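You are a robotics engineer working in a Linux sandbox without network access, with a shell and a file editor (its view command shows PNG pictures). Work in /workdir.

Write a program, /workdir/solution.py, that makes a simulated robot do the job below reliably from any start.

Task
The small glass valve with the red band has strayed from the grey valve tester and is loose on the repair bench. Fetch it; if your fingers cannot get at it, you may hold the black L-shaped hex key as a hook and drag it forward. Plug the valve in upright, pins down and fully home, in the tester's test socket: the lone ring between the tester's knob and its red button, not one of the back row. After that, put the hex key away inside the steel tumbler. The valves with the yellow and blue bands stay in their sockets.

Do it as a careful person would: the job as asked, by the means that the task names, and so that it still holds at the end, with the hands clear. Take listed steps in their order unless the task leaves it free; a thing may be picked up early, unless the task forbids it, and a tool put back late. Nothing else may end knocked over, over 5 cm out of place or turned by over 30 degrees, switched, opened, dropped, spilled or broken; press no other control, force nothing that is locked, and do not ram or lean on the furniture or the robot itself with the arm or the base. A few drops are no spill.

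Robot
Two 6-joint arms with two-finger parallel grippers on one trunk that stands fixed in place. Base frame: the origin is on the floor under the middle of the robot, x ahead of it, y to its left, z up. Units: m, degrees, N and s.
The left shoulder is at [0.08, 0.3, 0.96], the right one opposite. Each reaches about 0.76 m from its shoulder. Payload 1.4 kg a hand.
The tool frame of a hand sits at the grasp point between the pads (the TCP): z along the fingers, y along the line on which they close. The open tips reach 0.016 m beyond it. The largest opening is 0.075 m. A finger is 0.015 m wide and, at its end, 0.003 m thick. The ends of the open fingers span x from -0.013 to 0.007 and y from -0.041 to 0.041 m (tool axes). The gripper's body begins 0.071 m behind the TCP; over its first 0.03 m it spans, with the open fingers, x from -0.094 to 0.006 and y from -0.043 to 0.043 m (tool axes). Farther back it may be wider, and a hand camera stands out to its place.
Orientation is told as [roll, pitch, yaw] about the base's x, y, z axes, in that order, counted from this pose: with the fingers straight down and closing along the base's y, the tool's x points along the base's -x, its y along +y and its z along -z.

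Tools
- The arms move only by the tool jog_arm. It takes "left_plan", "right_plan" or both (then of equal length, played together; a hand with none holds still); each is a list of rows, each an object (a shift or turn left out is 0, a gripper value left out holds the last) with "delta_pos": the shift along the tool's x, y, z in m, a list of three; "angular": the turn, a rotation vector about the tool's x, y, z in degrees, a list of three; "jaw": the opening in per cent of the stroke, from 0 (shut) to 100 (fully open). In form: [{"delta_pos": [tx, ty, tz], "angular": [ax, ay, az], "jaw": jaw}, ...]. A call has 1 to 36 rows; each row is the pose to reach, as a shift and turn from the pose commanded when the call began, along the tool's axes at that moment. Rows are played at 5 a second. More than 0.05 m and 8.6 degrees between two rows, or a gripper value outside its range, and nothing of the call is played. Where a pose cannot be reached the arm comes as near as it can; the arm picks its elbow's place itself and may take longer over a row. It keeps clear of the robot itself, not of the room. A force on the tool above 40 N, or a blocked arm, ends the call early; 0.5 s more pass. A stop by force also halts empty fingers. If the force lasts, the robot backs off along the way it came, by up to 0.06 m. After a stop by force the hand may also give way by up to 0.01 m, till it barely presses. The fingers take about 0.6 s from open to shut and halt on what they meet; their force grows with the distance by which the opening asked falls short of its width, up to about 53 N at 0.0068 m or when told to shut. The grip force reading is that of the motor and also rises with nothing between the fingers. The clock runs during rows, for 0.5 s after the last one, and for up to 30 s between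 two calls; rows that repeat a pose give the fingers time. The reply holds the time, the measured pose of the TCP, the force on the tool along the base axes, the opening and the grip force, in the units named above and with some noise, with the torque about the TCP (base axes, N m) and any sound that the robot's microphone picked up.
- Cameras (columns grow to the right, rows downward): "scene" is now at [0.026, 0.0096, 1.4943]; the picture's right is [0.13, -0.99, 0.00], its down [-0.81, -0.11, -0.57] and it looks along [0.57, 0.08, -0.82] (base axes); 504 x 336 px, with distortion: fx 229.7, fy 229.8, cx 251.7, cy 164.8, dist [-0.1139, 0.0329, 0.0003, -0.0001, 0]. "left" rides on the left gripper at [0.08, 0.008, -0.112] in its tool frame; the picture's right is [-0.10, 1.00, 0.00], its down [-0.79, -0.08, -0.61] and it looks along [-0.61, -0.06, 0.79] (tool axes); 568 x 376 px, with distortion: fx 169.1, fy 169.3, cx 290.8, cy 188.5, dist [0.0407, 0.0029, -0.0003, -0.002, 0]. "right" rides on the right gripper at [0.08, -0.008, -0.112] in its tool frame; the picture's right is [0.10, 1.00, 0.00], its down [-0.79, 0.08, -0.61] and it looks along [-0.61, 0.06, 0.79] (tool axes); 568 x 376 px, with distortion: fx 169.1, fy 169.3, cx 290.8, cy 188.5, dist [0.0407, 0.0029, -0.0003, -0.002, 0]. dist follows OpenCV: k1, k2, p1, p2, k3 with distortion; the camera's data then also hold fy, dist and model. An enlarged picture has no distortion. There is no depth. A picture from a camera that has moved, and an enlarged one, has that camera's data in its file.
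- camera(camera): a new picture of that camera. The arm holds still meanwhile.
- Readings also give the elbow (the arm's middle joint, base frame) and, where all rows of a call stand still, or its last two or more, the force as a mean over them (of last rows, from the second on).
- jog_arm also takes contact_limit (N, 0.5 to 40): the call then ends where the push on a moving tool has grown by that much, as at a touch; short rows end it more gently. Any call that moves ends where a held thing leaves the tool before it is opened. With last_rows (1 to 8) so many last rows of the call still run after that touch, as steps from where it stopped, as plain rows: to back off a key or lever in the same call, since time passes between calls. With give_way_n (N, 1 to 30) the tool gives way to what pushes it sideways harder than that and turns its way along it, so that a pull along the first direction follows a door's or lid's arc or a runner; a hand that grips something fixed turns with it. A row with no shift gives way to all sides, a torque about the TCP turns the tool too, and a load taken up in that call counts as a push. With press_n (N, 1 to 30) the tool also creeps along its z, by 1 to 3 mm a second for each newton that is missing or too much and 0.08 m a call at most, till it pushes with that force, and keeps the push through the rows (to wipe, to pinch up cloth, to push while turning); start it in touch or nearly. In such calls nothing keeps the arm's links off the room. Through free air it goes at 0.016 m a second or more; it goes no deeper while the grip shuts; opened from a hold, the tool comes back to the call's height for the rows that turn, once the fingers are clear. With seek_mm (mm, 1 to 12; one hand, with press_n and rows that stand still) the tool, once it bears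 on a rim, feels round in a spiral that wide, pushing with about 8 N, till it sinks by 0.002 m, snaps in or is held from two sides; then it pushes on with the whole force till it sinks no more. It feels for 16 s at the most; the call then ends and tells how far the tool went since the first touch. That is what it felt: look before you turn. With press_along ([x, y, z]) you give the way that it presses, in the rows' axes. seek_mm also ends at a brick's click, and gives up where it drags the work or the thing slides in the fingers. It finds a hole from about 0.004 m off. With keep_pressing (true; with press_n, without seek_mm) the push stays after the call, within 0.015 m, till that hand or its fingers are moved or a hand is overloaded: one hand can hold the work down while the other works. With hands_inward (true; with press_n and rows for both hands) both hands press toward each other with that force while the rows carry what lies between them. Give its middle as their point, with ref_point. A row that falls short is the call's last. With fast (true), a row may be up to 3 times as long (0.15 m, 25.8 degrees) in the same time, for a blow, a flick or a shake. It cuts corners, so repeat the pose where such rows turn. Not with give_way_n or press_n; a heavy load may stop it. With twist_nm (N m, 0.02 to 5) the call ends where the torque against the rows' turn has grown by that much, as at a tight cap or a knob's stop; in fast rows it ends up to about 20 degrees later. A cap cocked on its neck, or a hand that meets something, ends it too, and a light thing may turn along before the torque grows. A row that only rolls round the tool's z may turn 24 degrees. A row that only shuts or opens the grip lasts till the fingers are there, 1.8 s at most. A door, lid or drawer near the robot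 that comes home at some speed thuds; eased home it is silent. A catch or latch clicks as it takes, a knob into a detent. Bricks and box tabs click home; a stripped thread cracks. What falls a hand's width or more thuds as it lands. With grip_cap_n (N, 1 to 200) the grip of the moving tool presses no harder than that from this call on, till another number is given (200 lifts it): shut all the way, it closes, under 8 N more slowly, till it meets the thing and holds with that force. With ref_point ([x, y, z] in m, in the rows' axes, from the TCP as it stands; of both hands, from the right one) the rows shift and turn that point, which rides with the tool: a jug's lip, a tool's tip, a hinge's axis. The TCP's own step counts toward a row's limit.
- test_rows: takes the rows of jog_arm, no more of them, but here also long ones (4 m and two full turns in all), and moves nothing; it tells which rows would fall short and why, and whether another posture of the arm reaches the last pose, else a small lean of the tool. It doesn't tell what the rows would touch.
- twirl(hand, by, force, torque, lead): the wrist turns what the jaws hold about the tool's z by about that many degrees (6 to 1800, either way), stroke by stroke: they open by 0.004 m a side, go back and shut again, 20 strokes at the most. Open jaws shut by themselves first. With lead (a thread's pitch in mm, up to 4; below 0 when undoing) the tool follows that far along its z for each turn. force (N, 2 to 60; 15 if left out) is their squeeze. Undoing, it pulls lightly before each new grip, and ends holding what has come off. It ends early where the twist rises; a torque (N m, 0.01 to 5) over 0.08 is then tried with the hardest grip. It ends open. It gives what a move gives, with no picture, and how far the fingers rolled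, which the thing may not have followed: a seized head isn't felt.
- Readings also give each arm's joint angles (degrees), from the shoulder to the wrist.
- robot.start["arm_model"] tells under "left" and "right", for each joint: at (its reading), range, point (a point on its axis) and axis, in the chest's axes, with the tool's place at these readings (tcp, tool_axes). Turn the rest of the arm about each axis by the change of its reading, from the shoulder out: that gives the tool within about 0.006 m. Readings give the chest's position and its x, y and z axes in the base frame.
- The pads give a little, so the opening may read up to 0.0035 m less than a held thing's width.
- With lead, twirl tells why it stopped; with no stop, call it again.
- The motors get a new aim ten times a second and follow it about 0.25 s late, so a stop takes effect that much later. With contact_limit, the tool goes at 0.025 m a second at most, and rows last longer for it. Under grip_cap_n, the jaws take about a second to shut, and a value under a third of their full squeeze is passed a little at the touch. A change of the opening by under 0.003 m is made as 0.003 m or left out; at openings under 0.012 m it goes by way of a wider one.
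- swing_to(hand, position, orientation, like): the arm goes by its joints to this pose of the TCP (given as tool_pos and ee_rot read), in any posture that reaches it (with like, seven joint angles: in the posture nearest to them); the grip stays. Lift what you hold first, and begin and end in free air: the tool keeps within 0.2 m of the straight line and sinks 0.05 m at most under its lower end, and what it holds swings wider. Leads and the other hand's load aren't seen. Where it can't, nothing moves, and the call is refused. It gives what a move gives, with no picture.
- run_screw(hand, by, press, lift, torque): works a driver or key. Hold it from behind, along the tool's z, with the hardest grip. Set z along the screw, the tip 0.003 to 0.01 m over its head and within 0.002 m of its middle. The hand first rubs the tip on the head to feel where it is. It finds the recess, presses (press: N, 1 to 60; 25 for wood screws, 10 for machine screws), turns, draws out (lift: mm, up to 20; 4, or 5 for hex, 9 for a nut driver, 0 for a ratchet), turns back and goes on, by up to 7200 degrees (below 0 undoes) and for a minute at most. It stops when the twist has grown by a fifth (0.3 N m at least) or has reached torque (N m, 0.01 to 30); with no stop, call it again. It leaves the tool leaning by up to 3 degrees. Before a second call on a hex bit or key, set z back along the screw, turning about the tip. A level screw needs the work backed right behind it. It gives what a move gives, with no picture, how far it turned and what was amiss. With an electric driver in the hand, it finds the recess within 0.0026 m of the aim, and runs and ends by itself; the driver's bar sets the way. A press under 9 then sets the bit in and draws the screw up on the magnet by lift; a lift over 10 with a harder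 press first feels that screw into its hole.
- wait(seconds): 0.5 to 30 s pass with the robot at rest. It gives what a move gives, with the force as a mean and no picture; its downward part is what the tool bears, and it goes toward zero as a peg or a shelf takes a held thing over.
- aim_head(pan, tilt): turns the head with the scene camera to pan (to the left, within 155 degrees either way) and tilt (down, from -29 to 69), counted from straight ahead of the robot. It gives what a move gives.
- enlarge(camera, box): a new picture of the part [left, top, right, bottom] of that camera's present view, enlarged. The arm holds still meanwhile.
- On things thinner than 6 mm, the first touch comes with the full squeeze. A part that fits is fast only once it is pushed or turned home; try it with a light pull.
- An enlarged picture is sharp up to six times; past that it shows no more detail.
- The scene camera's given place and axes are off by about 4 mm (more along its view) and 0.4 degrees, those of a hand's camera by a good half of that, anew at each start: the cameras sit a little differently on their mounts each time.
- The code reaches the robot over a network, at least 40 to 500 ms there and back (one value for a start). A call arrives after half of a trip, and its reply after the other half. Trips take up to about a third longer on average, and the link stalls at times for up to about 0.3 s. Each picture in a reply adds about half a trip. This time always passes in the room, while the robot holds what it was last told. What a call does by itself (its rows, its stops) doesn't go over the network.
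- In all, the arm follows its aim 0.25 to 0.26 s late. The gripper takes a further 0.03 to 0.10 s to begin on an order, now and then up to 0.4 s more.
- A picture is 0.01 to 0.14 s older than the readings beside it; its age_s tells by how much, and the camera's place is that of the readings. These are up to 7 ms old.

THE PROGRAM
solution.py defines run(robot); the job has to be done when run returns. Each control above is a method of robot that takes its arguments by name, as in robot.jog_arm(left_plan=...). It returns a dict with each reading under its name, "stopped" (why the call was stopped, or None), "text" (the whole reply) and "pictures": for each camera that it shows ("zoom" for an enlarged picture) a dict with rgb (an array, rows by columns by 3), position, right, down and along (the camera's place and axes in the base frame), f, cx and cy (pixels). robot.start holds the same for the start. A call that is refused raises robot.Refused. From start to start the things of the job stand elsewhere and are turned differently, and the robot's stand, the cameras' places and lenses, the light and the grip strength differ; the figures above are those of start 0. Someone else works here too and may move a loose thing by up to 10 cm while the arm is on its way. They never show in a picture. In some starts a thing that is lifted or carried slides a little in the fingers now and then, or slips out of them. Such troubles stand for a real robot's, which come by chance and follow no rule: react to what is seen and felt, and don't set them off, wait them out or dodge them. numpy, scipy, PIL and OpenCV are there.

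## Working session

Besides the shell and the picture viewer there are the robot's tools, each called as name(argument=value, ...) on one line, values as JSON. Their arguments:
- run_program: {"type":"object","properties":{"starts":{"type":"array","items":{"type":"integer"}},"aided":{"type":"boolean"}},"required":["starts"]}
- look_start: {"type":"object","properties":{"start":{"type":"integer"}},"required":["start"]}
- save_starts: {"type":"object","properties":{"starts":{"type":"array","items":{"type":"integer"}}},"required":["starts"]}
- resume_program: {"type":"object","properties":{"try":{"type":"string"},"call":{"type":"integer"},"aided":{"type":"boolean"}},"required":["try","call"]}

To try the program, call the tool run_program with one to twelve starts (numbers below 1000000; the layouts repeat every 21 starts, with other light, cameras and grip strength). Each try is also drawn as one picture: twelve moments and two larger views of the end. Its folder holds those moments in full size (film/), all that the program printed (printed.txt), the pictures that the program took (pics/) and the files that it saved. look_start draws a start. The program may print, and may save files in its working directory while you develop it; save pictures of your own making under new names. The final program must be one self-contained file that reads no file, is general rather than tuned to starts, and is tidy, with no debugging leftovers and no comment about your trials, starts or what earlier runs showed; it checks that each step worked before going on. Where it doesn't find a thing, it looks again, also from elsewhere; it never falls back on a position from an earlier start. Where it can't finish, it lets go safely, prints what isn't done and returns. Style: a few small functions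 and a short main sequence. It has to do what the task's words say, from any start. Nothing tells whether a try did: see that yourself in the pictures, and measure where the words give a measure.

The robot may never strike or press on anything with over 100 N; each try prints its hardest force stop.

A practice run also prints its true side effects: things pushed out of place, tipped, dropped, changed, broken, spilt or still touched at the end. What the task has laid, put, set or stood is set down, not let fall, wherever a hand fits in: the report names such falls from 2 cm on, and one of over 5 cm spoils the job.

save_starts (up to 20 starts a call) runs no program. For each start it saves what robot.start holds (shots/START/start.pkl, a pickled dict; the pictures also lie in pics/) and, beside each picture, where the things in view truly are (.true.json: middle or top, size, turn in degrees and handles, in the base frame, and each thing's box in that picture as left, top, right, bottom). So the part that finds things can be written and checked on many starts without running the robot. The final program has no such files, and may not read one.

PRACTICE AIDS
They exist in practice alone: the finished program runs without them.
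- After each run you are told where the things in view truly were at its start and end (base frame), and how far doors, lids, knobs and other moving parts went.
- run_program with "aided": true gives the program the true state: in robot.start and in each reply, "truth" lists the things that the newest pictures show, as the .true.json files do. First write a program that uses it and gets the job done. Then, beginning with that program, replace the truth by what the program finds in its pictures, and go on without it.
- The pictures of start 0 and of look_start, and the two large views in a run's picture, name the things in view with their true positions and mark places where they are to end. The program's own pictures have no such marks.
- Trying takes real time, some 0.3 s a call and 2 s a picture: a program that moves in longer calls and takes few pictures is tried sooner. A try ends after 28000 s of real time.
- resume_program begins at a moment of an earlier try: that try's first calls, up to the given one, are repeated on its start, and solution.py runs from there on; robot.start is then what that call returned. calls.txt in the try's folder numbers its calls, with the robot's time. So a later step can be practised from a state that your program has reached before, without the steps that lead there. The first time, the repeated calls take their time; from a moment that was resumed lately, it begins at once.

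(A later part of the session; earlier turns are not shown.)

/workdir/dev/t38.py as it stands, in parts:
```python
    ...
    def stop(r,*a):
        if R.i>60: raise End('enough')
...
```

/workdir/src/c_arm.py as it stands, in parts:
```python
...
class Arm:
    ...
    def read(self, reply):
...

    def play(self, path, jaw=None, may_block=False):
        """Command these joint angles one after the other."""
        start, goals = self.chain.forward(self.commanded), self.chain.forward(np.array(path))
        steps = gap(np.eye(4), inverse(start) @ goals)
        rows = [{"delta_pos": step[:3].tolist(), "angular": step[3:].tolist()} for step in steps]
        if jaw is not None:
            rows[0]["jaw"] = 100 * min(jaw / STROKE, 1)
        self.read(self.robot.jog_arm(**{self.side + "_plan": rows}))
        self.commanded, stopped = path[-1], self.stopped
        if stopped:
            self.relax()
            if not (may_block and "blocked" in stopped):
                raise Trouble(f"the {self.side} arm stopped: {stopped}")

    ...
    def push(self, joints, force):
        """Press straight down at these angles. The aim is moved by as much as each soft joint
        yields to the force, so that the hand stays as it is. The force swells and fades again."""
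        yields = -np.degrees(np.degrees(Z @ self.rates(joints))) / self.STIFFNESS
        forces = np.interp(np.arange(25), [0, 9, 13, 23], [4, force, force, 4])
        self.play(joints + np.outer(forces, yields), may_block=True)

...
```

```bash
cd /workdir && cat src/b_view.py src/d_find.py
```

```text
# ---------------------------------------------------------------- pictures

RED = np.float32([1, -1.5, 0.5])


def blurred(image, pixels):
    return cv2.GaussianBlur(image, (0, 0), pixels)


def camera_pose(picture):
    return frame([picture["right"], picture["down"], picture["along"]], picture["position"])


@dataclass
class View:
    """A picture with the pose of its camera."""
    picture: dict
    pose: np.ndarray

    def __post_init__(self):
        p = self.picture
        self.rgb = p["rgb"].astype(np.float32)
        self.eye = self.pose[:3, 3]
        self.lens = np.array([[p["f"], 0, p["cx"]], [0, p.get("fy", p["f"]), p["cy"]], [0, 0, 1]])
        self.distortion = np.array(p.get("dist", np.zeros(5)), float)

    def project(self, points, camera=None):
        """Pixels of points; those behind the camera land far outside the picture."""
        camera = self.pose if camera is None else camera
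        local = place(inverse(camera), np.atleast_2d(points))
        flat = np.clip(local[..., :2] / np.maximum(local[..., 2:], 1e-6), -2.5, 2.5)
        k1, k2, p1, p2, _ = self.distortion
        r2, tangential = (flat ** 2).sum(-1, keepdims=True), np.array([p2, p1])
        flat = flat * (1 + k1 * r2 + k2 * r2 ** 2 + 2 * (flat @ tangential)[..., None])
        return (flat + r2 * tangential) * np.diag(self.lens)[:2] + self.lens[:2, 2]

    def on_level(self, pixels, height):
        """Where the rays through the pixels meet a level plane."""
        pixels = np.array(pixels, float).reshape(-1, 1, 2)
        flat = cv2.undistortPoints(pixels, self.lens, self.distortion)[:, 0]
        rays = np.c_[flat, np.ones(len(flat))] @ self.pose[:3, :3].T
        return self.eye + rays * ((height - self.eye[2]) / rays[:, 2:])

    def shows(self, pixels):
        return ((pixels > 3) & (pixels < np.array(self.rgb.shape[1::-1]) - 4)).all(-1)

    def brightness(self):
        return np.log(self.rgb[..., 0] + 15)

    def redness(self, blur=0.5):
        """About 1 on red things, about 0 on grey and on brown ones."""
        return np.log(blurred(self.rgb, blur) + 5) @ RED

    def warmth(self, blur):
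        """About 0.6 more on the wooden bench than on grey things."""
        return np.log(blurred(self.rgb, blur) + 4) @ np.float32([1, 0, -1])

    def scale(self, point):
        """Pixels to the metre at a point."""
        return self.lens[0, 0] / size(point - self.eye)

    def at(self, image, points):
        """Values of an image of this view where it shows these points; nan where it doesn't."""
        pixels = self.project(points.reshape(-1, 3))
        values = map_coordinates(image, pixels.T[::-1], order=1, cval=np.nan)
        return values.reshape(points.shape[:-1])


class Camera:
    """One of the robot's cameras; locate(picture) tells where it truly was."""

    def __init__(self, robot, name, locate):
        self.robot, self.name, self.locate = robot, name, locate
        self.whole = self.close_up = None

    def look(self):
        picture = self.robot.camera(camera=self.name)["pictures"][self.name]
        self.whole = View(picture, self.locate(picture))
        return self.whole

    def zoom(self, point, width):
        """A new picture, from where the last look was taken, of about this width round a point."""
        whole = View(self.whole.picture, self.locate(self.whole.picture))
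        full = np.array(whole.rgb.shape[1::-1])
        half = full / 2 * np.clip(width * whole.scale(point) / full[0], 1 / 6, 0.8)
        middle = np.clip(whole.project(point)[0], half, full - half)
        box = np.r_[middle - half, middle + half].tolist()
        picture = self.robot.enlarge(camera=self.name, box=box)["pictures"]["zoom"]
        self.close_up = View(picture, self.locate(picture))
        return self.close_up


def sample(image, pixels):
    """Values of an image at pixels (m x n x 2)."""
    return cv2.remap(image, pixels.astype(np.float32), None, cv2.INTER_CUBIC)


def slopes(image, blur=0.8):
    smooth = blurred(image, blur)
    return np.stack([cv2.Scharr(smooth, -1, 1, 0), cv2.Scharr(smooth, -1, 0, 1)], -1) / 32


def blobs(mask):
    """Middles and areas of the patches in a mask."""
    _, _, stats, middles = cv2.connectedComponentsWithStats(mask.astype(np.uint8))
    return middles[1:], stats[1:, cv2.CC_STAT_AREA]


def outline_in(view, points, tangents, camera=None):
    """Pixels, normals toward the bright side, and weights of an outline's points."""
    pixels = view.project(points, camera)
    along = view.project(points + 1e-4 * tangents, camera) - pixels
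    length = size(along) + 1e-12
    return pixels, along[:, ::-1] * [1, -1] / length[:, None], length / length.sum()


def match_outline(slope, pixels, normals, weights, reach):
    """The shift that lays an outline on the picture's edges, and the share of it that fits."""
    shift, pixels = np.zeros(2), pixels - 0.6 * normals   # blur makes bright things look larger
    for span, step in ((reach, max(1, reach / 60)), (2, 0.25), (0.25, 0.0625)):
        steps = np.arange(-span, span + 1e-6, step)
        shifts = shift + grid(steps, steps)
        found = sample(slope, pixels + shifts[:, None])
        strength, across = size(found), (found * normals).sum(-1)
        best = np.argmax((across * np.abs(across) / (strength + 0.02) ** 1.5) @ weights)
        shift = shifts[best]
    return shift, ((across[best] > 0.8 * strength[best]) & (strength[best] > 0.03)) @ weights


# ---------------------------------------------------------------- the tester

def disc(radius):
    return radius * circle(24), circle(24)


def oblong(half_x, half_y):
    normals = np.repeat([X, Y, -X, -Y], 8, axis=0)
    along = np.cross(Z, normals) * np.tile(np.linspace(-0.85, 0.85, 8), 4)[:, None]
    return (normals + along) * [half_x, half_y, 0], normals


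# A mark is its middle and its outlines: (shape, height of its near edge, of its far edge,
# +1 if bright inside or -1 if dark).
RING = [(disc(0.0117), 0.002, 0.003, 1), (disc(0.0093), 0.003, 0.0025, -1)]
MARKS = {"meter": ([0.105, -0.0995, 0], [(oblong(0.026, 0.0423), 0.0057, 0.002, 1)]),
         "button": ([-0.005, -0.09, 0], [(disc(0.0087), 0.0054, 0.0067, 1)]),
         "knob": ([0, 0.095, 0], [(disc(0.0087), 0.0183, 0.0194, 1)]),
         "socket": ([0, 0, 0], RING),
         "spare": ([0.115, 0.12, 0], RING)}


def mark_outline(name, eye):
    middle, outlines = MARKS[name]
    points, tangents = [], []
    for (edge, normals), near, far, sign in outlines:
        facing = ((eye - middle - edge) * normals).sum(1) > 0
        points.append(middle + edge + np.outer(np.where(facing, near, far), Z))
        tangents.append(sign * np.cross(Z, normals))
    return np.vstack(points), np.vstack(tangents)


def follow_marks(view, names, camera, mean, spread):
    """Correct an estimate (mean, covariance), mark by mark, so that the marks fall where the view
    shows them; camera(values) is the camera's pose. Also returns how many were seen."""
    slope, values, doubt, seen, worst = slopes(view.brightness()), mean, spread, {}, 0

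    def pixels_of(points):
        return lambda values: view.project(points, camera(values))

    for name in names:
        at = camera(values)
        points, tangents = mark_outline(name, at[:3, 3])
        middle = points.mean(0)
        pixel, rates = linearised(pixels_of(middle), values)
        if not view.shows(pixel) or unit(at[:3, 3] - middle)[2] < 0.3:  # a flat view misleads
            continue
        reach = min(80, 3 + 3 * np.sqrt(np.linalg.eigvalsh(rates @ doubt @ rates.T)[1]))
        shift, share = match_outline(slope, *outline_in(view, points, tangents, at), reach)
        if share > 0.7:
            noise = 0.3 + 0.0002 * view.lens[0, 0] / size(middle - at[:3, 3])
            seen[name] = middle, pixel + shift, [noise] * 2
            middles, pixels, noises = map(np.array, zip(*seen.values()))
            values, doubt, worst = estimate(pixels_of(middles), pixels, noises, mean, spread)
    return (values, doubt, len(seen)) if worst < 4 else (mean, spread, 0)


def register(view, camera, mean, spread):
    """Follow the marks from each of them in turn, since the first may be mistaken for another
    thing, and keep the estimate that most of them agree with."""
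    orders = [np.roll(2 * list(MARKS), -first) for first in range(len(MARKS))]
    return max((follow_marks(view, names, camera, mean, spread) for names in orders),
               key=lambda result: result[2])


def guess_tester(view):
    """Rough pose of the tester: a red button with a bright meter and knob on a dark panel."""
    spots, areas = blobs(view.redness() > 0.4)
    spots = spots[(areas > 2) & (areas < 120)]
    if not len(spots):
        return None
    meter = grid([0.09, 0.105, 0.12], [-0.13, -0.1, -0.07], [0])
    panel = np.r_[grid([-0.04, 0.04], [-0.21, -0.14, -0.04, 0.04, 0.13], [0]),
                  grid([0.08, 0.13], [-0.19, -0.17, -0.03], [0])]
    probes = np.r_[meter, [[0, 0.095, 0.019]], panel]
    buttons = np.vstack([view.on_level(spots, z) for z in np.arange(0.75, 1.05, 0.02)])
    poses = (pose(shift=buttons)[:, None] @ about(Z, np.arange(-120, 120, 2))
             @ pose(shift=[0.005, 0.09, -0.006])).reshape(-1, 4, 4)
    light = view.at(view.brightness(), place(poses, probes))
    scores = light[:, :9].mean(1) + 0.5 * light[:, 9] - 1.5 * np.maximum(light[:, 10:], 3.5).mean(1)
    scores = np.nan_to_num(scores - light[:, 10:].std(1), nan=-99)
    return poses[np.argmax(scores)]


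def locate_tester(view, rough):
    """The tester's pose from its marks, or None if they are not there."""
    def camera(values):
        return pose(values[..., :1] * Z, values[..., 1:]) @ inverse(rough) @ view.pose

    values, _, seen = register(view, camera, np.zeros(4), np.diag([2, 0.01, 0.01, 0.015]) ** 2)
    return view.pose @ inverse(camera(values)) if seen >= 4 else None


# ---------------------------------------------------------------- finding the loose things
# The valve's frame has its origin at the pins' tips and z toward its top. The key's frame has
# its origin in the bend, z along the long arm and the short arm along y.

VALVE_RADIUS, BAND, MICA = 0.0107, np.array([0.0098, 0.0168]), 0.0515
VALVE_GRIP, DOME = 0.043 * Z, 0.057 * Z
KEY_LONG, KEY_SHORT, KEY_HALF = 0.092, 0.033, 0.0025
KEY_BODY = np.array([KEY_SHORT * Y, 0 * Z, KEY_LONG * Z])
KEY_LINE = np.r_[np.outer(np.linspace(0.012, KEY_LONG - 0.004, 9), Z),
                 np.outer(np.linspace(0.012, KEY_SHORT - 0.004, 3), Y)]
KEY_BESIDE = 0.0075 * np.repeat([Y, Z], [9, 3], axis=0)
TUMBLER_RADIUS, TUMBLER_BORE = 0.0372, 0.0315
TUMBLER_RIM, TUMBLER_FLOOR = BENCH + 0.087, BENCH + 0.005
WORK_AREA = np.array([[-0.19, -0.45], [0.19, 0.55]])


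def lying(position, heading, flip=0):
    """Pose of a thing whose z lies level toward a heading; its x points down unless flipped."""
    return pose(shift=position) @ about(Z, heading) @ about(Y, 90) @ about(Z, flip)


def in_work_area(points):
    return ((points[..., :2] > WORK_AREA[0]) & (points[..., :2] < WORK_AREA[1])).all(-1)


def on_tester(points, margin=0.0):
    return (np.abs(points[..., :2] - [0.05, -0.04]) < np.array([0.11, 0.2]) + margin).all(-1)


def bench_cells(height, step):
    cells = grid(*(np.arange(low, high, step) for low, high in WORK_AREA.T), [height])
    return cells[~on_tester(cells)]


def best_match(score, poses, count, turns, steps):
    """Take so many of the best poses and nudge them, along the bench and about the vertical,
    toward a higher score. Returns the best pose and its score."""
    if not len(poses):
        return None, 0
    matches = []
    for best in poses[np.argsort(-score(poses))[:count]]:
        for turn, step in zip(turns, steps):
            nudges = grid(*[np.arange(-3, 4) * step] * 2, np.unique(np.arange(-2, 3) * turn))
            nearby = pivot(best[:3, 3], nudges[:, 2:] * Z, nudges * [1, 1, 0]) @ best
            scores = score(nearby)
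            best = nearby[np.argmax(scores)]
        matches.append((best, scores.max()))
    return max(matches, key=lambda match: match[1])


def band_outline(eye):
    """The red band's outline as seen from a point, in the valve's frame."""
    edge = np.degrees(np.arccos(min(1, VALVE_RADIUS / size(eye[:2]))))
    arc = about(Z, bearing(eye) + edge * np.linspace(-0.8, 0.8, 10))[:, :3, 0]
    sides = about(Z, bearing(eye) + edge * np.repeat([1, -1], 6))[:, :3, 0]
    heights = np.r_[np.repeat(BAND, 10), np.tile(np.linspace(*BAND, 10)[2:-2], 2)]
    tangents = np.r_[np.cross(Z, arc), np.cross(arc, Z), np.outer(np.repeat([1, -1], 6), Z)]
    return VALVE_RADIUS * np.r_[arc, arc, sides] + np.outer(heights, Z), tangents


def band_edges(view, valve, search):
    """Points of the band's outline, their normals, the distances along these at which the picture
    shows its edges, and which are on its sides. It is looked for as far as search from its pose."""
    scale = view.scale(valve[:3, 3])
    points, tangents = band_outline(place(inverse(valve), view.eye))
    pixels, normals, weights = outline_in(view, place(valve, points), tangents @ valve[:3, :3].T)
    red = blurred(view.rgb @ RED, max(0.8, 0.0003 * scale))
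    reddest = sample(red, pixels + search * scale * circle(8)[:, None, :2]).max(initial=5)
    slope = slopes(red / reddest)
    pixels = pixels + match_outline(slope, pixels, normals, weights, search * scale)[0]
    steps = np.linspace(-1, 1, 41) * max(2, 0.001 * scale)
    found = sample(slope, pixels[:, None] + steps[:, None] * normals[:, None])
    across = (found * normals[:, None]).sum(-1)
    best = across.argmax(1)
    good = (across.max(1) > max(0.04, 0.35 * np.percentile(across.max(1), 75))) & (best % 40 > 0)
    good &= good.mean() > 0.4
    distances = (pixels * normals).sum(-1) + steps[best]
    return points[good], normals[good], distances[good], tangents[good, 2] ** 2


def trace_band(views, start, doubt):
    """Fit the valve's pose to the red band's edges. doubt: how far the band may be turned about,
    and shifted along, the axes of start. Returns the pose and each view's share of edges seen."""
    middle, values = pose(shift=BAND.mean() * Z), np.zeros(7)
    scales = [view.scale(start[:3, 3]) for view in views]

    def valve(values):
        return start @ middle @ pose(values[..., :3], values[..., 3:6]) @ inverse(middle)

    def model(values):      # the last value tells how much narrower shade makes the band look
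        parts = [(view.project(place(valve(values), points)) * normals).sum(-1)
                 + scale * sides * values[..., 6:]
                 for view, scale, (points, normals, _, sides) in zip(views, scales, edges)]
        return np.concatenate(parts, -1)

    for search in (3 * max(doubt[3:]), 0.003):
        edges = [band_edges(view, valve(values), search) for view in views]
        counts = [len(edge[0]) for edge in edges]
        if any(counts):
            values, _, _ = estimate(model, np.concatenate([edge[2] for edge in edges]),
                                    np.repeat(0.4 + 0.0002 * np.array(scales), counts),
                                    np.zeros(7), np.diag([*doubt, 0.001]) ** 2)
    return valve(values), np.array(counts) / 32


def on_socket(view):
    """The view, shifted so that the test socket falls exactly where the picture shows it."""
    outline = outline_in(view, *mark_outline("socket", view.eye))
    slope = slopes(view.brightness(), 1.2)
    shift, share = match_outline(slope, *outline, 0.003 * view.scale(0 * Z))
    x, y = view.lens[:2, 2] + shift * (share > 0.45)
    return View(dict(view.picture, cx=x, cy=y), view.pose)


def body_score(view, valves):
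    """How well the view shows, at these poses, a bright mica arc between a grey dome and a grey
    core, with the wooden bench beside them."""
    blur = max(0.5, 0.0004 * view.scale(valves[0, :3, 3]))
    warmth, light = view.warmth(blur), np.log(blurred(view.rgb, blur) + 4)[..., 1:].mean(-1)
    eyes = unit(place(inverse(valves), view.eye) - MICA * Z)
    facing = valves @ pose(np.outer(bearing(eyes), Z), MICA * Z)
    dome = facing @ pose(np.outer(np.degrees(np.arcsin(eyes[:, 2])), -Y), 0.0045 * Z)
    arc = about(Z, np.linspace(-60, 60, 9))[:, :3, 0]
    spokes = about(X, np.linspace(-100, 100, 9))[:, :3, 2]
    mica, over, under = (view.at(light, place(facing, radius * arc + height * Z))
                         for radius, height in ((0.0089, 0), (0.0083, 0.002), (0.0103, -0.0016)))
    ridge = np.clip(np.minimum(mica - over, mica - under).reshape(-1, 3, 3).mean(-1) / 0.25, -1, 1)
    outside, inside = (view.at(warmth, place(dome, radius * spokes)) for radius in (0.0125, 0.006))
    beside, core = (view.at(warmth, place(facing, grid([0], [-y, y], [-0.021, -0.017, -0.013])))
                    for y in (0.0085, 0.002))
    grey = np.clip(np.c_[outside - inside, beside - core].reshape(-1, 5, 3).mean(-1) / 0.45, -1, 1)
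    return np.nan_to_num(ridge.min(-1) + ridge.mean(-1) + 2 * grey.mean(-1)) / 4


def likeliest_body(view):
    """The best match for a valve that stands on the bench, and its score."""
    height, width = view.rgb.shape[:2]
    pixels = grid(np.arange(0, width, 1.6), np.arange(0, height, 1.6))
    feet = view.on_level(pixels, BENCH + MICA) - MICA * Z
    plugged = clearance(view.on_level(pixels, MICA)[:, None], FITTINGS) < 0.01
    steep = unit(view.eye - feet)[:, 2] > 0.52
    valves = pose(shift=feet[in_work_area(feet) & ~on_tester(feet) & ~plugged & steep])
    return best_match(partial(body_score, view), valves, 3, [0], [0.0004])


def red_spots(view):
    """Middles of the red patches that are about as large as the band, with the level under each."""
    strength = blurred(view.rgb @ RED, 0.8)
    for pixel, area in zip(*blobs((view.redness(1) > 0.35) & (strength > 8))):
        level = 0 if on_tester(view.on_level(pixel, 0.012)[0]) else BENCH
        spot = view.on_level(pixel, level + BAND.mean())[0]
        scale = view.scale(spot)
        is_button = size(pixel - view.project(MARKS["button"][0] + 0.004 * Z)[0]) < 0.015 * scale
        if in_work_area(spot) and area > 8 and 4e-5 < area / scale ** 2 < 8e-4 and not is_button:
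            yield spot, level


def match_glass(view, valve, reach):
    """How well the outline of the glass's top fits within reach of this pose, and at what shift."""
    dome = place(valve, DOME)
    toward, scale = unit(view.eye - dome), view.scale(dome)
    side = unit(np.cross(valve[:3, 2], toward))
    angles = np.r_[[-90] * 6, np.linspace(-75, 75, 12), [90] * 6]
    spokes = about(toward, angles)[:, :3, :3] @ np.cross(toward, side)
    depths = np.r_[np.linspace(0.02, 0.003, 6), [0] * 12, np.linspace(0.003, 0.02, 6)]
    points = dome + 0.0102 * spokes - np.outer(depths, valve[:3, 2])
    pixels, normals, _ = outline_in(view, points, np.cross(spokes, toward))
    shifts = scale * grid(*[np.arange(-reach, reach, 0.0003)] * 2)
    found = np.stack([sample(slopes(np.log(view.rgb[..., colour] + 10), 0.0004 * scale),
                             pixels + shifts[:, None]) for colour in (0, 2)])
    across, strength = ((found * normals).sum(-1) ** 2).sum(0), (found ** 2).sum((0, -1))
    fits = ((2 * across - strength) / (strength + (60 / scale) ** 2)).reshape(-1, 4, 6).mean(-1)
    scores = (fits.min(-1) + fits.mean(-1)) / 2
    return scores.max(), shifts[np.argmax(scores)]


def fit_valve(view, spot, level):
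    """Pose of a standing or lying valve whose band shows at a spot, and how well it fits."""
    upright = spot + 0.008 * unit((spot - view.eye) * [1, 1, 0])
    flat = view.on_level(view.project(spot), level + 1.6 * VALVE_RADIUS)[0] - 0.6 * VALVE_RADIUS * Z
    starts = [(pose(shift=upright), [0.5, 0.5, 0.01, 0.003, 0.003, 0.001])]
    starts += [(lying(flat, heading), [15, 1, 0.01, 0.001, 0.003, 0.003])
               for heading in range(0, 180, 30)]
    valve, share = max((trace_band([view], start @ pose(shift=-BAND.mean() * Z), doubt)
                        for start, doubt in starts), key=lambda fit: fit[1])
    if valve[2, 2] > 0.7:
        return pose(shift=valve[:3, 3] * [1, 1, 0] + level * Z), share[0]
    ends = valve @ pose([[0, 0, 0], [180, 0, 0]], [[0, 0, 0], [0, 0, BAND.sum()]])
    return max(ends, key=lambda end: match_glass(view, end, 0.006)[0]), share[0]


def spot_valve(camera, view):
    """The valve's pose, by its body or else by its red band; or None."""
    valve, score = likeliest_body(view)
    if score > 0.5:
        valve, score = likeliest_body(camera.zoom(valve[:3, 3] + 0.04 * Z, 0.12))
        if score > 0.72:
            return valve
    for spot, _ in red_spots(view):
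        close = camera.zoom(spot, 0.17)
        for spot, level in red_spots(close):
            valve, share = fit_valve(close, spot, level)
            if share > 0.6:
                return valve
    return None


def confirm_valve(arm, valve):
    """The valve's pose if the hand's camera shows the outline of its glass there, else None. What
    little it is off is put down to the arm."""
    dome = place(valve, DOME)
    view = arm.camera.zoom(dome, 0.12)
    score, shift = match_glass(view, valve, 0.01)
    if score < 0.54:
        return None
    arm.correct_by(view, dome, view.project(dome) + shift, 0.0015 * view.scale(dome))
    return valve


def key_score(view, light, keys, hidden=0):
    """How much darker than the bench beside and beyond it every stretch of these keys looks.
    So many of its four stretches may be out of sight, if one end of the long arm shows."""
    beyond = np.array([(KEY_LONG + 0.006) * Z, (KEY_SHORT + 0.006) * Y, -0.008 * Z, -0.008 * Y])
    probes = np.r_[KEY_LINE, KEY_LINE + KEY_BESIDE, KEY_LINE - KEY_BESIDE, beyond]
    values = view.at(light, place(keys, probes))
    middle, one, other, ends = np.split(values, [12, 24, 36], -1)
    stretches = (np.minimum(one, other) - middle).reshape(-1, 4, 3).mean(-1)
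    parts = np.ma.masked_invalid(np.c_[stretches, ends - middle[:, [8, 11, 0, 9]]].clip(-0.2, 0.6))
    enough = (parts[:, :4].count(-1) >= 4 - hidden) & (parts[:, 3:5].count(-1) > 0)
    return (parts.min(-1) + parts[:, :4].mean(-1)).filled(0) * enough


def likeliest_key(view):
    """The best match for a thin dark L on the bench, and its score. The dark edge of a plate looks
    much the same, but has wood on one side only."""
    light, cells = blurred(view.brightness(), 0.7), bench_cells(BENCH + KEY_HALF, 0.003)
    around = view.at(light, cells[:, None] + 0.009 * circle(8))
    ridge = np.nan_to_num(np.minimum(around[:, :4], around[:, 4:]).max(1) - view.at(light, cells))
    cells = cells[np.argsort(-ridge)[:min(600, 1 + (ridge > 0.2).sum())]]
    headings, flips = grid(np.arange(0, 360, 6), [0, 180]).T
    keys = (lying(cells[:, None], headings, flips) @ pose(shift=-0.012 * Z)).reshape(-1, 4, 4)
    key, score = best_match(partial(key_score, view, light), keys, 4, (2, 0.7), (0.0015, 0.0005))
    one, other = (view.at(view.warmth(0.7), place(key, KEY_LINE + side))
                  for side in (KEY_BESIDE, -KEY_BESIDE))
    return key, score - max(0, np.abs(one - other).mean() - 0.3)


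def spot_key(camera, view):
    """The key's pose on the bench, or None."""
    key, score = likeliest_key(view)
    if score > 0.55:
        key, score = likeliest_key(camera.zoom(place(key, KEY_BODY).mean(0), 0.22))
    return key if score > 0.85 else None


def confirm_key(arm, key):
    """The key's pose if the hand's camera shows it, past the fingers, about there; else None."""
    view = arm.camera.zoom(place(key, KEY_BODY).mean(0), 0.25)
    light = blurred(view.brightness(), 0.7)
    for finger in np.split(finger_points(arm.opening), 2, axis=1):
        pixels = view.project(place(arm.tool(), finger.reshape(-1, 3)))
        cv2.fillConvexPoly(light, cv2.convexHull(pixels.astype(np.int32)), np.nan)

    def score(keys):
        astray = size(place(keys - key, KEY_BODY)).mean(-1)
        return key_score(view, light, keys, hidden=2) - 10 * astray

    seen, best = best_match(score, key[None], 1, (2, 1, 0.5), (0.002, 0.001, 0.0005))
    return seen if best > 0.8 else None


def likeliest_tumbler(view):
    """The best match for a shiny ring round a darker inside, and its score."""
    slope, ring = slopes(view.brightness(), 1), circle(28)

    def score(poses):
        inner = view.project(place(poses, TUMBLER_BORE * ring - 0.0055 * Z))
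        outer = view.project(place(poses, TUMBLER_RADIUS * ring - 0.002 * Z))
        normals = (np.roll(inner, 1, -2) - np.roll(inner, -1, -2))[..., ::-1] * [1, -1]
        normals /= size(normals)[..., None] + 1e-9
        inner, outer = ((found * normals).sum(-1) / (size(found) + 0.015)
                        for found in (sample(slope, inner), sample(slope, outer)))
        return (2 * inner * np.abs(inner) + outer ** 2).mean(-1) / 3

    cells = bench_cells(TUMBLER_RIM, 0.0035)
    poses = pose(shift=cells[view.shows(view.project(cells))])
    return best_match(score, poses, 1, (0, 0), (0.001, 0.0003))


def spot_tumbler(camera, view):
    """The pose of the tumbler's rim, or None."""
    rim, score = likeliest_tumbler(view)
    if score > 0.5:
        rim, score = likeliest_tumbler(camera.zoom(rim[:3, 3], 0.3))
    return rim if score > 0.55 else None


def key_on_rim(view, tumbler):
    """Whether a thin dark thing crosses the tumbler's shiny rim."""
    light = view.at(blurred(view.brightness(), 1), place(tumbler, 0.034 * circle(120) - 0.003 * Z))
    return (np.minimum(np.roll(light, 4), np.roll(light, -4)) - light > 0.45).any()
```

```bash
cd /workdir && cat src/e_plan.py src/f_things.py
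```

```text
# ---------------------------------------------------------------- planning

def block(middle, half=(0, 0), radius=0.0, top=0.0, hollow=-1.0):
    """An upright obstacle: a box with rounded edges, or a tube if it has a hollow radius."""
    return [*middle[:2], *half, radius, top, hollow]


FLOORS = [block((0, 0), (9, 9), top=BENCH), block((0.05, -0.04), (0.11, 0.2))]  # bench and panel
FITTINGS = [block(MARKS["knob"][0], radius=0.016, top=0.02),
            block((-0.003, -0.145), (0.004, 0.055), 0.012, 0.012),              # buttons and switch
            block((0.115, 0.045), (0, 0.025), 0.013, 0.062)]                    # the other valves
# Only the strip of bench in front of the tester is taken to be bare: low gear may stand beside
# the tester, tall gear farther off.
LOW_GEAR = [block((0.482, 0), (0.5, 9), top=BENCH + 0.048)]
TALL_GEAR = [block((0.7, 0), (0.5, 9), top=0.15), block((0.4, -0.8), (0.48, 0.47), top=0.07),
             block((0.4, -1.02), (0.5, 0.47), top=0.18)]


def clutter(view, key):
    """Low obstacles wherever the view shows no wood round the key, which is too thin to count."""
    across, along = (np.arange(-0.03, arm + 0.03, 0.003) for arm in (KEY_SHORT, KEY_LONG))
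    cells = place(key, grid([0], across, along)).reshape(len(across), len(along), 3)
    warmth = view.at(view.warmth(1), cells)
    wood = np.nanpercentile(warmth, 60)
    covered = grey_closing(np.nan_to_num(warmth, nan=wood), 4) < wood - 0.3
    return [block(cell, radius=0.0015, top=BENCH + 0.008) for cell in cells[covered]]


def clearance(points, blocks):
    """The least distance of a set of points (the last axis but one) from the obstacles."""
    least = np.inf
    for x, y, half_x, half_y, radius, top, hollow in blocks:
        out = np.abs(points[..., :2] - [x, y]) - [half_x, half_y]
        across = size(np.maximum(out, 0)) + np.minimum(out.max(-1), 0)
        beside = np.maximum(across - radius, hollow - across) if hollow > 0 else across - radius
        least = np.minimum(least, np.maximum(beside, points[..., 2] - top).min(-1, initial=np.inf))
    return least


def finger_points(opening):
    """Rows of points round the fingers, from their tips to their roots."""
    tip = grid([-0.007, 0.007], opening / 2 + np.array([0, 0.003]), [0.016])
    tip[2:, 2] = 0.009                      # the fingers slant, and so do their ends
    root = grid([-0.085, 0], opening / 2 + np.array([0, 0.03]), [-0.071])
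    finger = np.linspace(tip, root, 10)
    return np.concatenate([finger, finger * [1, -1, 1]], 1)


def hand_clearance(arm, tools, opening, blocks):
    """How far the hand and its camera stay from the obstacles; the fingertips are left out."""
    body = grid(np.linspace(-0.094, 0.006, 4), np.linspace(-0.045, 0.045, 4), [-0.071, -0.1])
    body[:8:2, 2] = -0.057                  # the fingers' rail slants forward on this side
    wrist = np.vstack([0.035 * circle(6) + [-0.044, 0, z] for z in (-0.14, -0.19)])
    camera = place(arm.mount, grid([-0.014, 0.014], [-0.014, 0.014], [-0.026, 0]))
    stalk = np.linspace(camera.mean(0), [-0.02, 0, -0.14], 5)
    fingers = finger_points(opening)
    bulk = place(tools, np.r_[body, wrist, camera, stalk, fingers[4:].reshape(-1, 3)])
    slim = place(tools, fingers[1:4].reshape(-1, 3))
    return np.minimum(clearance(bulk, blocks + LOW_GEAR + TALL_GEAR), clearance(slim, blocks))


def rate(arm, tools, opening, blocks):
    """A merit for room and ease at each of these tool poses; -inf for impossible ones."""
    merits = np.full(len(tools), -np.inf)
    wrists = place(tools, np.array([-0.044, 0, -0.167]))
    tips = place(tools, finger_points(opening)[0])
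    left = np.flatnonzero((size(wrists - arm.shoulder()) < 0.64) & (wrists[:, 2] > tools[:, 2, 3])
                          & (clearance(tips, FLOORS) > -0.004))
    room = np.minimum(hand_clearance(arm, tools[left], opening, FLOORS + blocks),
                      clearance(tips[left], blocks))
    left, room = left[room > 0.002], room[room > 0.002]
    if len(left):
        joints, reached = arm.solve(tools[left])
        leeway = arm.chain.leeway(joints)
        ease = -(20 / np.maximum(leeway, 3)) ** 1.5 - np.abs(joints[:, 4] - 90) / 60
        risk = (0.013 / np.minimum(room, 0.025)) ** 2
        merits[left] = np.where(reached & (leeway > 3), ease - risk, -np.inf)
    return merits


@dataclass
class Choices:
    """Poses to choose from, each with a merit."""
    poses: np.ndarray
    merits: np.ndarray

    @staticmethod
    def only(one):
        return Choices(one[None], np.zeros(1))

    def shun(self, one, by):
        """Think less of this pose, and of those like it."""
        self.merits -= by * np.exp(-size(gap(self.poses, one) / np.repeat([0.015, 15], 3)) ** 2)


def options(arm, thing, places, holds, blocks):
    """Tool poses, and their merits, by the thing's place, its spin and the hold on it."""
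    tools = (places.poses[:, None] @ thing.spins)[:, :, None] @ holds.poses
    merits = rate(arm, tools.reshape(-1, 4, 4), thing.gape, blocks).reshape(tools.shape[:3])
    return tools, merits + places.merits[:, None, None] + holds.merits


def best_tool(arm, thing, places, hold, blocks):
    """The best tool pose at which a thing, held so, is at one of the places."""
    tools, merits = options(arm, thing, places, Choices.only(hold), blocks)
    if np.isinf(merits.max()):
        raise Trouble(f"the {arm.side} hand has no room there with the {thing.name}")
    return tools.reshape(-1, 4, 4)[np.argmax(merits)]


def plan(arms, thing, at, targets, blocks, close_up):
    """An arm and a hold that take a thing to a target, and None. Where that can't be done well
    in one go, they take it to a resting place for a second go, which is returned instead."""
    def table(places, more_blocks=()):
        merits = [options(arm, thing, places, thing.holds, [*blocks, *more_blocks])[1]
                  for arm in arms]
        return np.max(merits, axis=2)

    takes = table(thing.starts(at)).max(1, keepdims=True)
    if thing is KEY:
        takes = np.maximum(table(thing.starts(at), clutter(close_up, at)), takes - 20)
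    puts = np.where(thing.final, table(targets).max(1, keepdims=True), -np.inf)
    totals = takes + puts
    if totals.max() < -7:
        free = clearance(place(thing.rests.poses, thing.body), blocks) > 0.03
        rests = table(thing.rests) + np.where(free, 0, -np.inf)[:, None]
        second_goes = (rests + puts).max((0, 2))[:, None] - 3
        totals = np.concatenate([totals, takes + rests + second_goes], 1)
    if np.isinf(totals.max()):
        raise Trouble(f"no hand gets at the {thing.name}")
    arm, rest, hold = np.unravel_index(np.argmax(totals), totals.shape)
    return arms[arm], thing.holds.poses[hold], thing.rests.poses[rest - 1] if rest else None


def room_along(arm, starts, ends, blocks):
    """How far the hand and its load stay from the obstacles on straight ways, joint-wise."""
    tools, blocks = arm.tool(np.linspace(*np.broadcast_arrays(starts, ends), 24)), FLOORS + blocks
    tips = place(tools, np.r_[finger_points(arm.opening)[0], arm.load])
    return np.minimum(hand_clearance(arm, tools, arm.opening, blocks),
                      clearance(tips, blocks + LOW_GEAR + TALL_GEAR)).min(0)


def travel(arm, goal, blocks=None, low=False):
    """Go to these joint angles by a way that keeps the hand and its load over the obstacles;
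    if none are given, over the height of them all."""
    up, down = (arm.column(joints, 0.24)[::2] for joints in (arm.commanded, goal))
    lifts = grid(range(len(up)), range(len(down)))
    lifts = lifts[np.argsort(lifts.sum(1), kind="stable")]
    starts, ends = up[lifts[:, 0]], down[lifts[:, 1]]
    room = room_along(arm, starts, ends, blocks or [block((0, 0), (9, 9), top=0.066)])
    room[np.minimum(arm.chain.leeway(starts), arm.chain.leeway(ends)) < 0] = -1
    first, last = lifts[np.argmax(np.minimum(room, 0.016 if low else 0.028))]
    arm.go(*up[:first + 1], *down[last::-1])


def lookouts(arm):
    """Joint angles high over the bench from which the hand's camera looks down at it."""
    rows = grid([-0.2, -0.12, -0.04, 0.04], np.arange(-0.3, 0.5, 0.09), [0.14, 0.19],
                [-25, 0, 25], [0, 22, 44], [-70, -35, 0, 35, 70])
    points, (turn, lean, roll) = rows[:, :3], rows[:, 3:].T
    tools = pointing(points, bearing(points - arm.shoulder()) + turn, lean, roll)
    joints, reached = arm.solve(tools[hand_clearance(arm, tools, STROKE, FITTINGS) > 0.05])
    return joints[reached & (arm.chain.leeway(joints) > 8)]


def in_sight(arm, joints, points):
    """Which of the points the hand's camera would see, past its own fingers, from these angles."""
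    local = place(inverse(arm.tool(joints) @ arm.mount), points)
    across, down = np.moveaxis(local[..., :2] / np.maximum(local[..., 2:], 1e-6), -1, 0)
    framed = (np.abs(across) < 1.4) & (down > -0.95)
    return framed & (down < np.abs(across) / 3 - 0.15) & (size(local) < 0.45)


def survey(arm, count):
    """Lookouts that together show the bench round the tester from above, from the right and from
    the left, so that nothing stays hidden behind the gear on it."""
    joints, cells = lookouts(arm), bench_cells(BENCH, 0.04)
    rays = unit((arm.tool(joints) @ arm.mount)[:, None, :3, 3] - cells)
    slants = np.maximum(rays @ np.transpose([Z, [-0.1, -0.7, 0.7], [-0.1, 0.7, 0.7]]), 0)
    whole = np.all([in_sight(arm, joints, cells + 0.06 * side) for side in circle(4)], 0)
    shown = whole[..., None] * slants ** [1, 8, 8]
    unseen = np.exp(-size(cells - [-0.05, 0.2, 0]) ** 2 / 0.1)[:, None] * [3, 1, 1]
    for _ in range(count):
        best = np.argmax((shown * unseen).sum((1, 2)))
        unseen *= 1 - shown[best]
        yield joints[best]


def spread_out(rows, count):
    """So many of the rows as differ most from each other, beginning with a middling one."""
    chosen = [np.argmin(size(rows - rows.mean(0)))] if len(rows) else []
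    while len(chosen) < min(count, len(rows)):
        chosen.append(np.argmax(size(rows[:, None] - rows[chosen]).min(1)))
    return rows[chosen]


# ---------------------------------------------------------------- how the things are handled

@dataclass
class Thing:
    name: str
    spot: object                    # finds its pose in a view
    confirm: object                 # checks that pose from the hand, just before the grasp
    body: np.ndarray                # points that outline it
    spins: np.ndarray               # turns that leave it looking the same
    holds: Choices                  # tool poses in its frame
    final: np.ndarray               # which of the holds will do at its target
    rests: Choices                  # where it may be put down between two holds
    gape: float                     # the jaws' opening on the way to it
    width: tuple                    # between these readings the jaws hold it

    def starts(self, at):
        """Poses in which it may be gripped: the shutting jaws turn a lying valve into line."""
        skews = np.arange(-45, 46, 15) if self is VALVE and at[2, 2] < 0.5 else np.zeros(1)
        return Choices(pivot(place(at, VALVE_GRIP), np.outer(skews, Z)) @ at, -(skews / 30) ** 2)


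def on_bare_bench(height, flips):
    """Poses of a thing that lies, turned any way, on the strip of bench in front of the tester."""
    y, turn, flip = grid(np.arange(-0.15, 0.3, 0.1), np.arange(0, 360, 30), flips).T
    return lying(np.outer(y, Y) + [-0.11, 0, BENCH + height], turn, flip)


def the_valve():
    """Held from over its top it can be plugged in. The other holds serve to turn it round on the
    bench if it has fallen over."""
    leans = np.r_[grid(np.arange(25, 100, 4), [0]), grid([110, 125, 138, 150], [0]),
                  grid(np.arange(40, 111, 14), [180])]
    lean, roll = np.repeat(leans, 2, axis=0).T
    depth = np.tile([0, 0.009], len(leans))
    holds = pointing(VALVE_GRIP, 0, lean, roll) @ pose(shift=np.outer(-depth, Z))
    rests = np.r_[pose(shift=grid([-0.035, 0.045], [0.045, 0.13], [0])),
                  on_bare_bench(0.015, [0]) @ about(Y, -10) @ pose(shift=-0.033 * Z)]
    merits = -60 * depth - np.minimum(np.abs(lean - 45) / 25, 1.5) - roll / 180
    return Thing("valve", spot_valve, confirm_valve, body=np.array([0 * Z, 0.066 * Z]),
                 spins=about(Z, np.arange(0, 360, 6)), holds=Choices(holds, merits),
                 final=roll == 0, rests=Choices(rests, 1.5 * (rests[:, 2, 2] - 1)),
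                 gape=0.055, width=(0.015, 0.025))


def the_key():
    """Pinched near the tip of its long arm, with the fingers slanting toward the bend, it can be
    turned on end. Pinched elsewhere, it can at least be laid down in a better place."""
    pinches = np.r_[grid([KEY_LONG - 0.01], [0], [0], [0, 10, 20, 30]),
                    grid([0.02, KEY_LONG / 2, KEY_LONG - 0.02], [0], [0, 180], [-40, -20, 0]),
                    grid([0], [0.02], [90, 270], [-40, -20, 0])]
    along, across, heading, slant = np.repeat(pinches, 6, axis=0).T
    flip, tilt = np.tile(grid([0, 180], [-12, 0, 12]), (len(pinches), 1)).T
    hands = about(X, tilt) @ pointing([0, 0, 0], 0, -slant)
    corners = place(hands, finger_points(0)[0, [0, 2]])
    lowest = corners[np.arange(len(hands)), np.argmin(corners[..., 2], axis=1)]
    spots = pose(np.outer(heading, Z), np.c_[along, across, 0 * along]) @ about(X, flip)
    holds = inverse(lying([0, 0, 0], 0)) @ spots @ pose(shift=-KEY_HALF * Z - lowest) @ hands
    merits = -100 * across - np.abs(tilt) / 6
    rests = on_bare_bench(KEY_HALF, [0, 180]) @ pose(shift=-KEY_BODY.max(0) / 2)
    return Thing("key", spot_key, confirm_key, body=KEY_BODY, spins=np.eye(4)[None],
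                 holds=Choices(holds, merits), final=along > KEY_LONG - 0.015,
                 rests=Choices(rests, np.zeros(len(rests))), gape=0.021, width=(0.002, 0.008))


def on_end(spots, merits):
    """Poses of the key on end, turned any way, with its short arm at one of these spots."""
    spot, spin, tilt = grid(range(len(spots)), range(0, 360, 10), [-12, 0, 12]).T
    poses = pose(np.outer(spin, Z), spots[spot]) @ about(Y, tilt) @ pose(shift=-KEY_SHORT / 2 * Y)
    return Choices(poses, merits[spot] - np.abs(tilt) / 24)


def inside(tumbler):
    heights = np.array([0.005, 0.01, 0.015])
    return on_end(tumbler[:3, 3] * [1, 1, 0] + np.outer(TUMBLER_FLOOR + heights, Z), -200 * heights)


VALVE, KEY = the_valve(), the_key()
SEATED = pose(shift=-0.005 * Z)     # the valve, fully home in the test socket
```

```bash
cd /workdir && python3 - <<'E'
p='src/c_arm.py';s=open(p).read()
s=s.replace('''    def play(self, path, jaw=None, may_block=False):
        """Command these joint angles one after the other."""''','''    def play(self, path, jaw=None, pressing=False):
        """Command these joint angles one after the other. Only a press may end against a stop."""''')
s=s.replace('''            if not (may_block and "blocked" in stopped):''','''            if not pressing or "left the tool" in stopped:''')
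s=s.replace("may_block=True","pressing=True")
open(p,'w').write(s)
E
diff -r src dev/src039; dev/build.sh && cp -r src dev/src040 && grep -n -i -E "spy|pickle|open\(|truth|import " solution.py; awk 'length>100' solution.py | wc -l; python3 -m pyflakes solution.py 2>&1 | head
```

```text
diff -r src/c_arm.py dev/src039/c_arm.py
159,160c159,160
<     def play(self, path, jaw=None, pressing=False):
<         """Command these joint angles one after the other. Only a press may end against a stop."""
---
>     def play(self, path, jaw=None, may_block=False):
>         """Command these joint angles one after the other."""
170c170
<             if not pressing or "left the tool" in stopped:
---
>             if not (may_block and "blocked" in stopped):
221c221
<         self.play(joints + np.outer(forces, yields), pressing=True)
---
>         self.play(joints + np.outer(forces, yields), may_block=True)
6:from contextlib import suppress
7:from dataclasses import dataclass
8:from functools import partial
10:import cv2
11:import numpy as np
12:from scipy.ndimage import grey_closing, map_coordinates
13:from scipy.spatial.transform import Rotation
0
python3.13: No module named pyflakes
```

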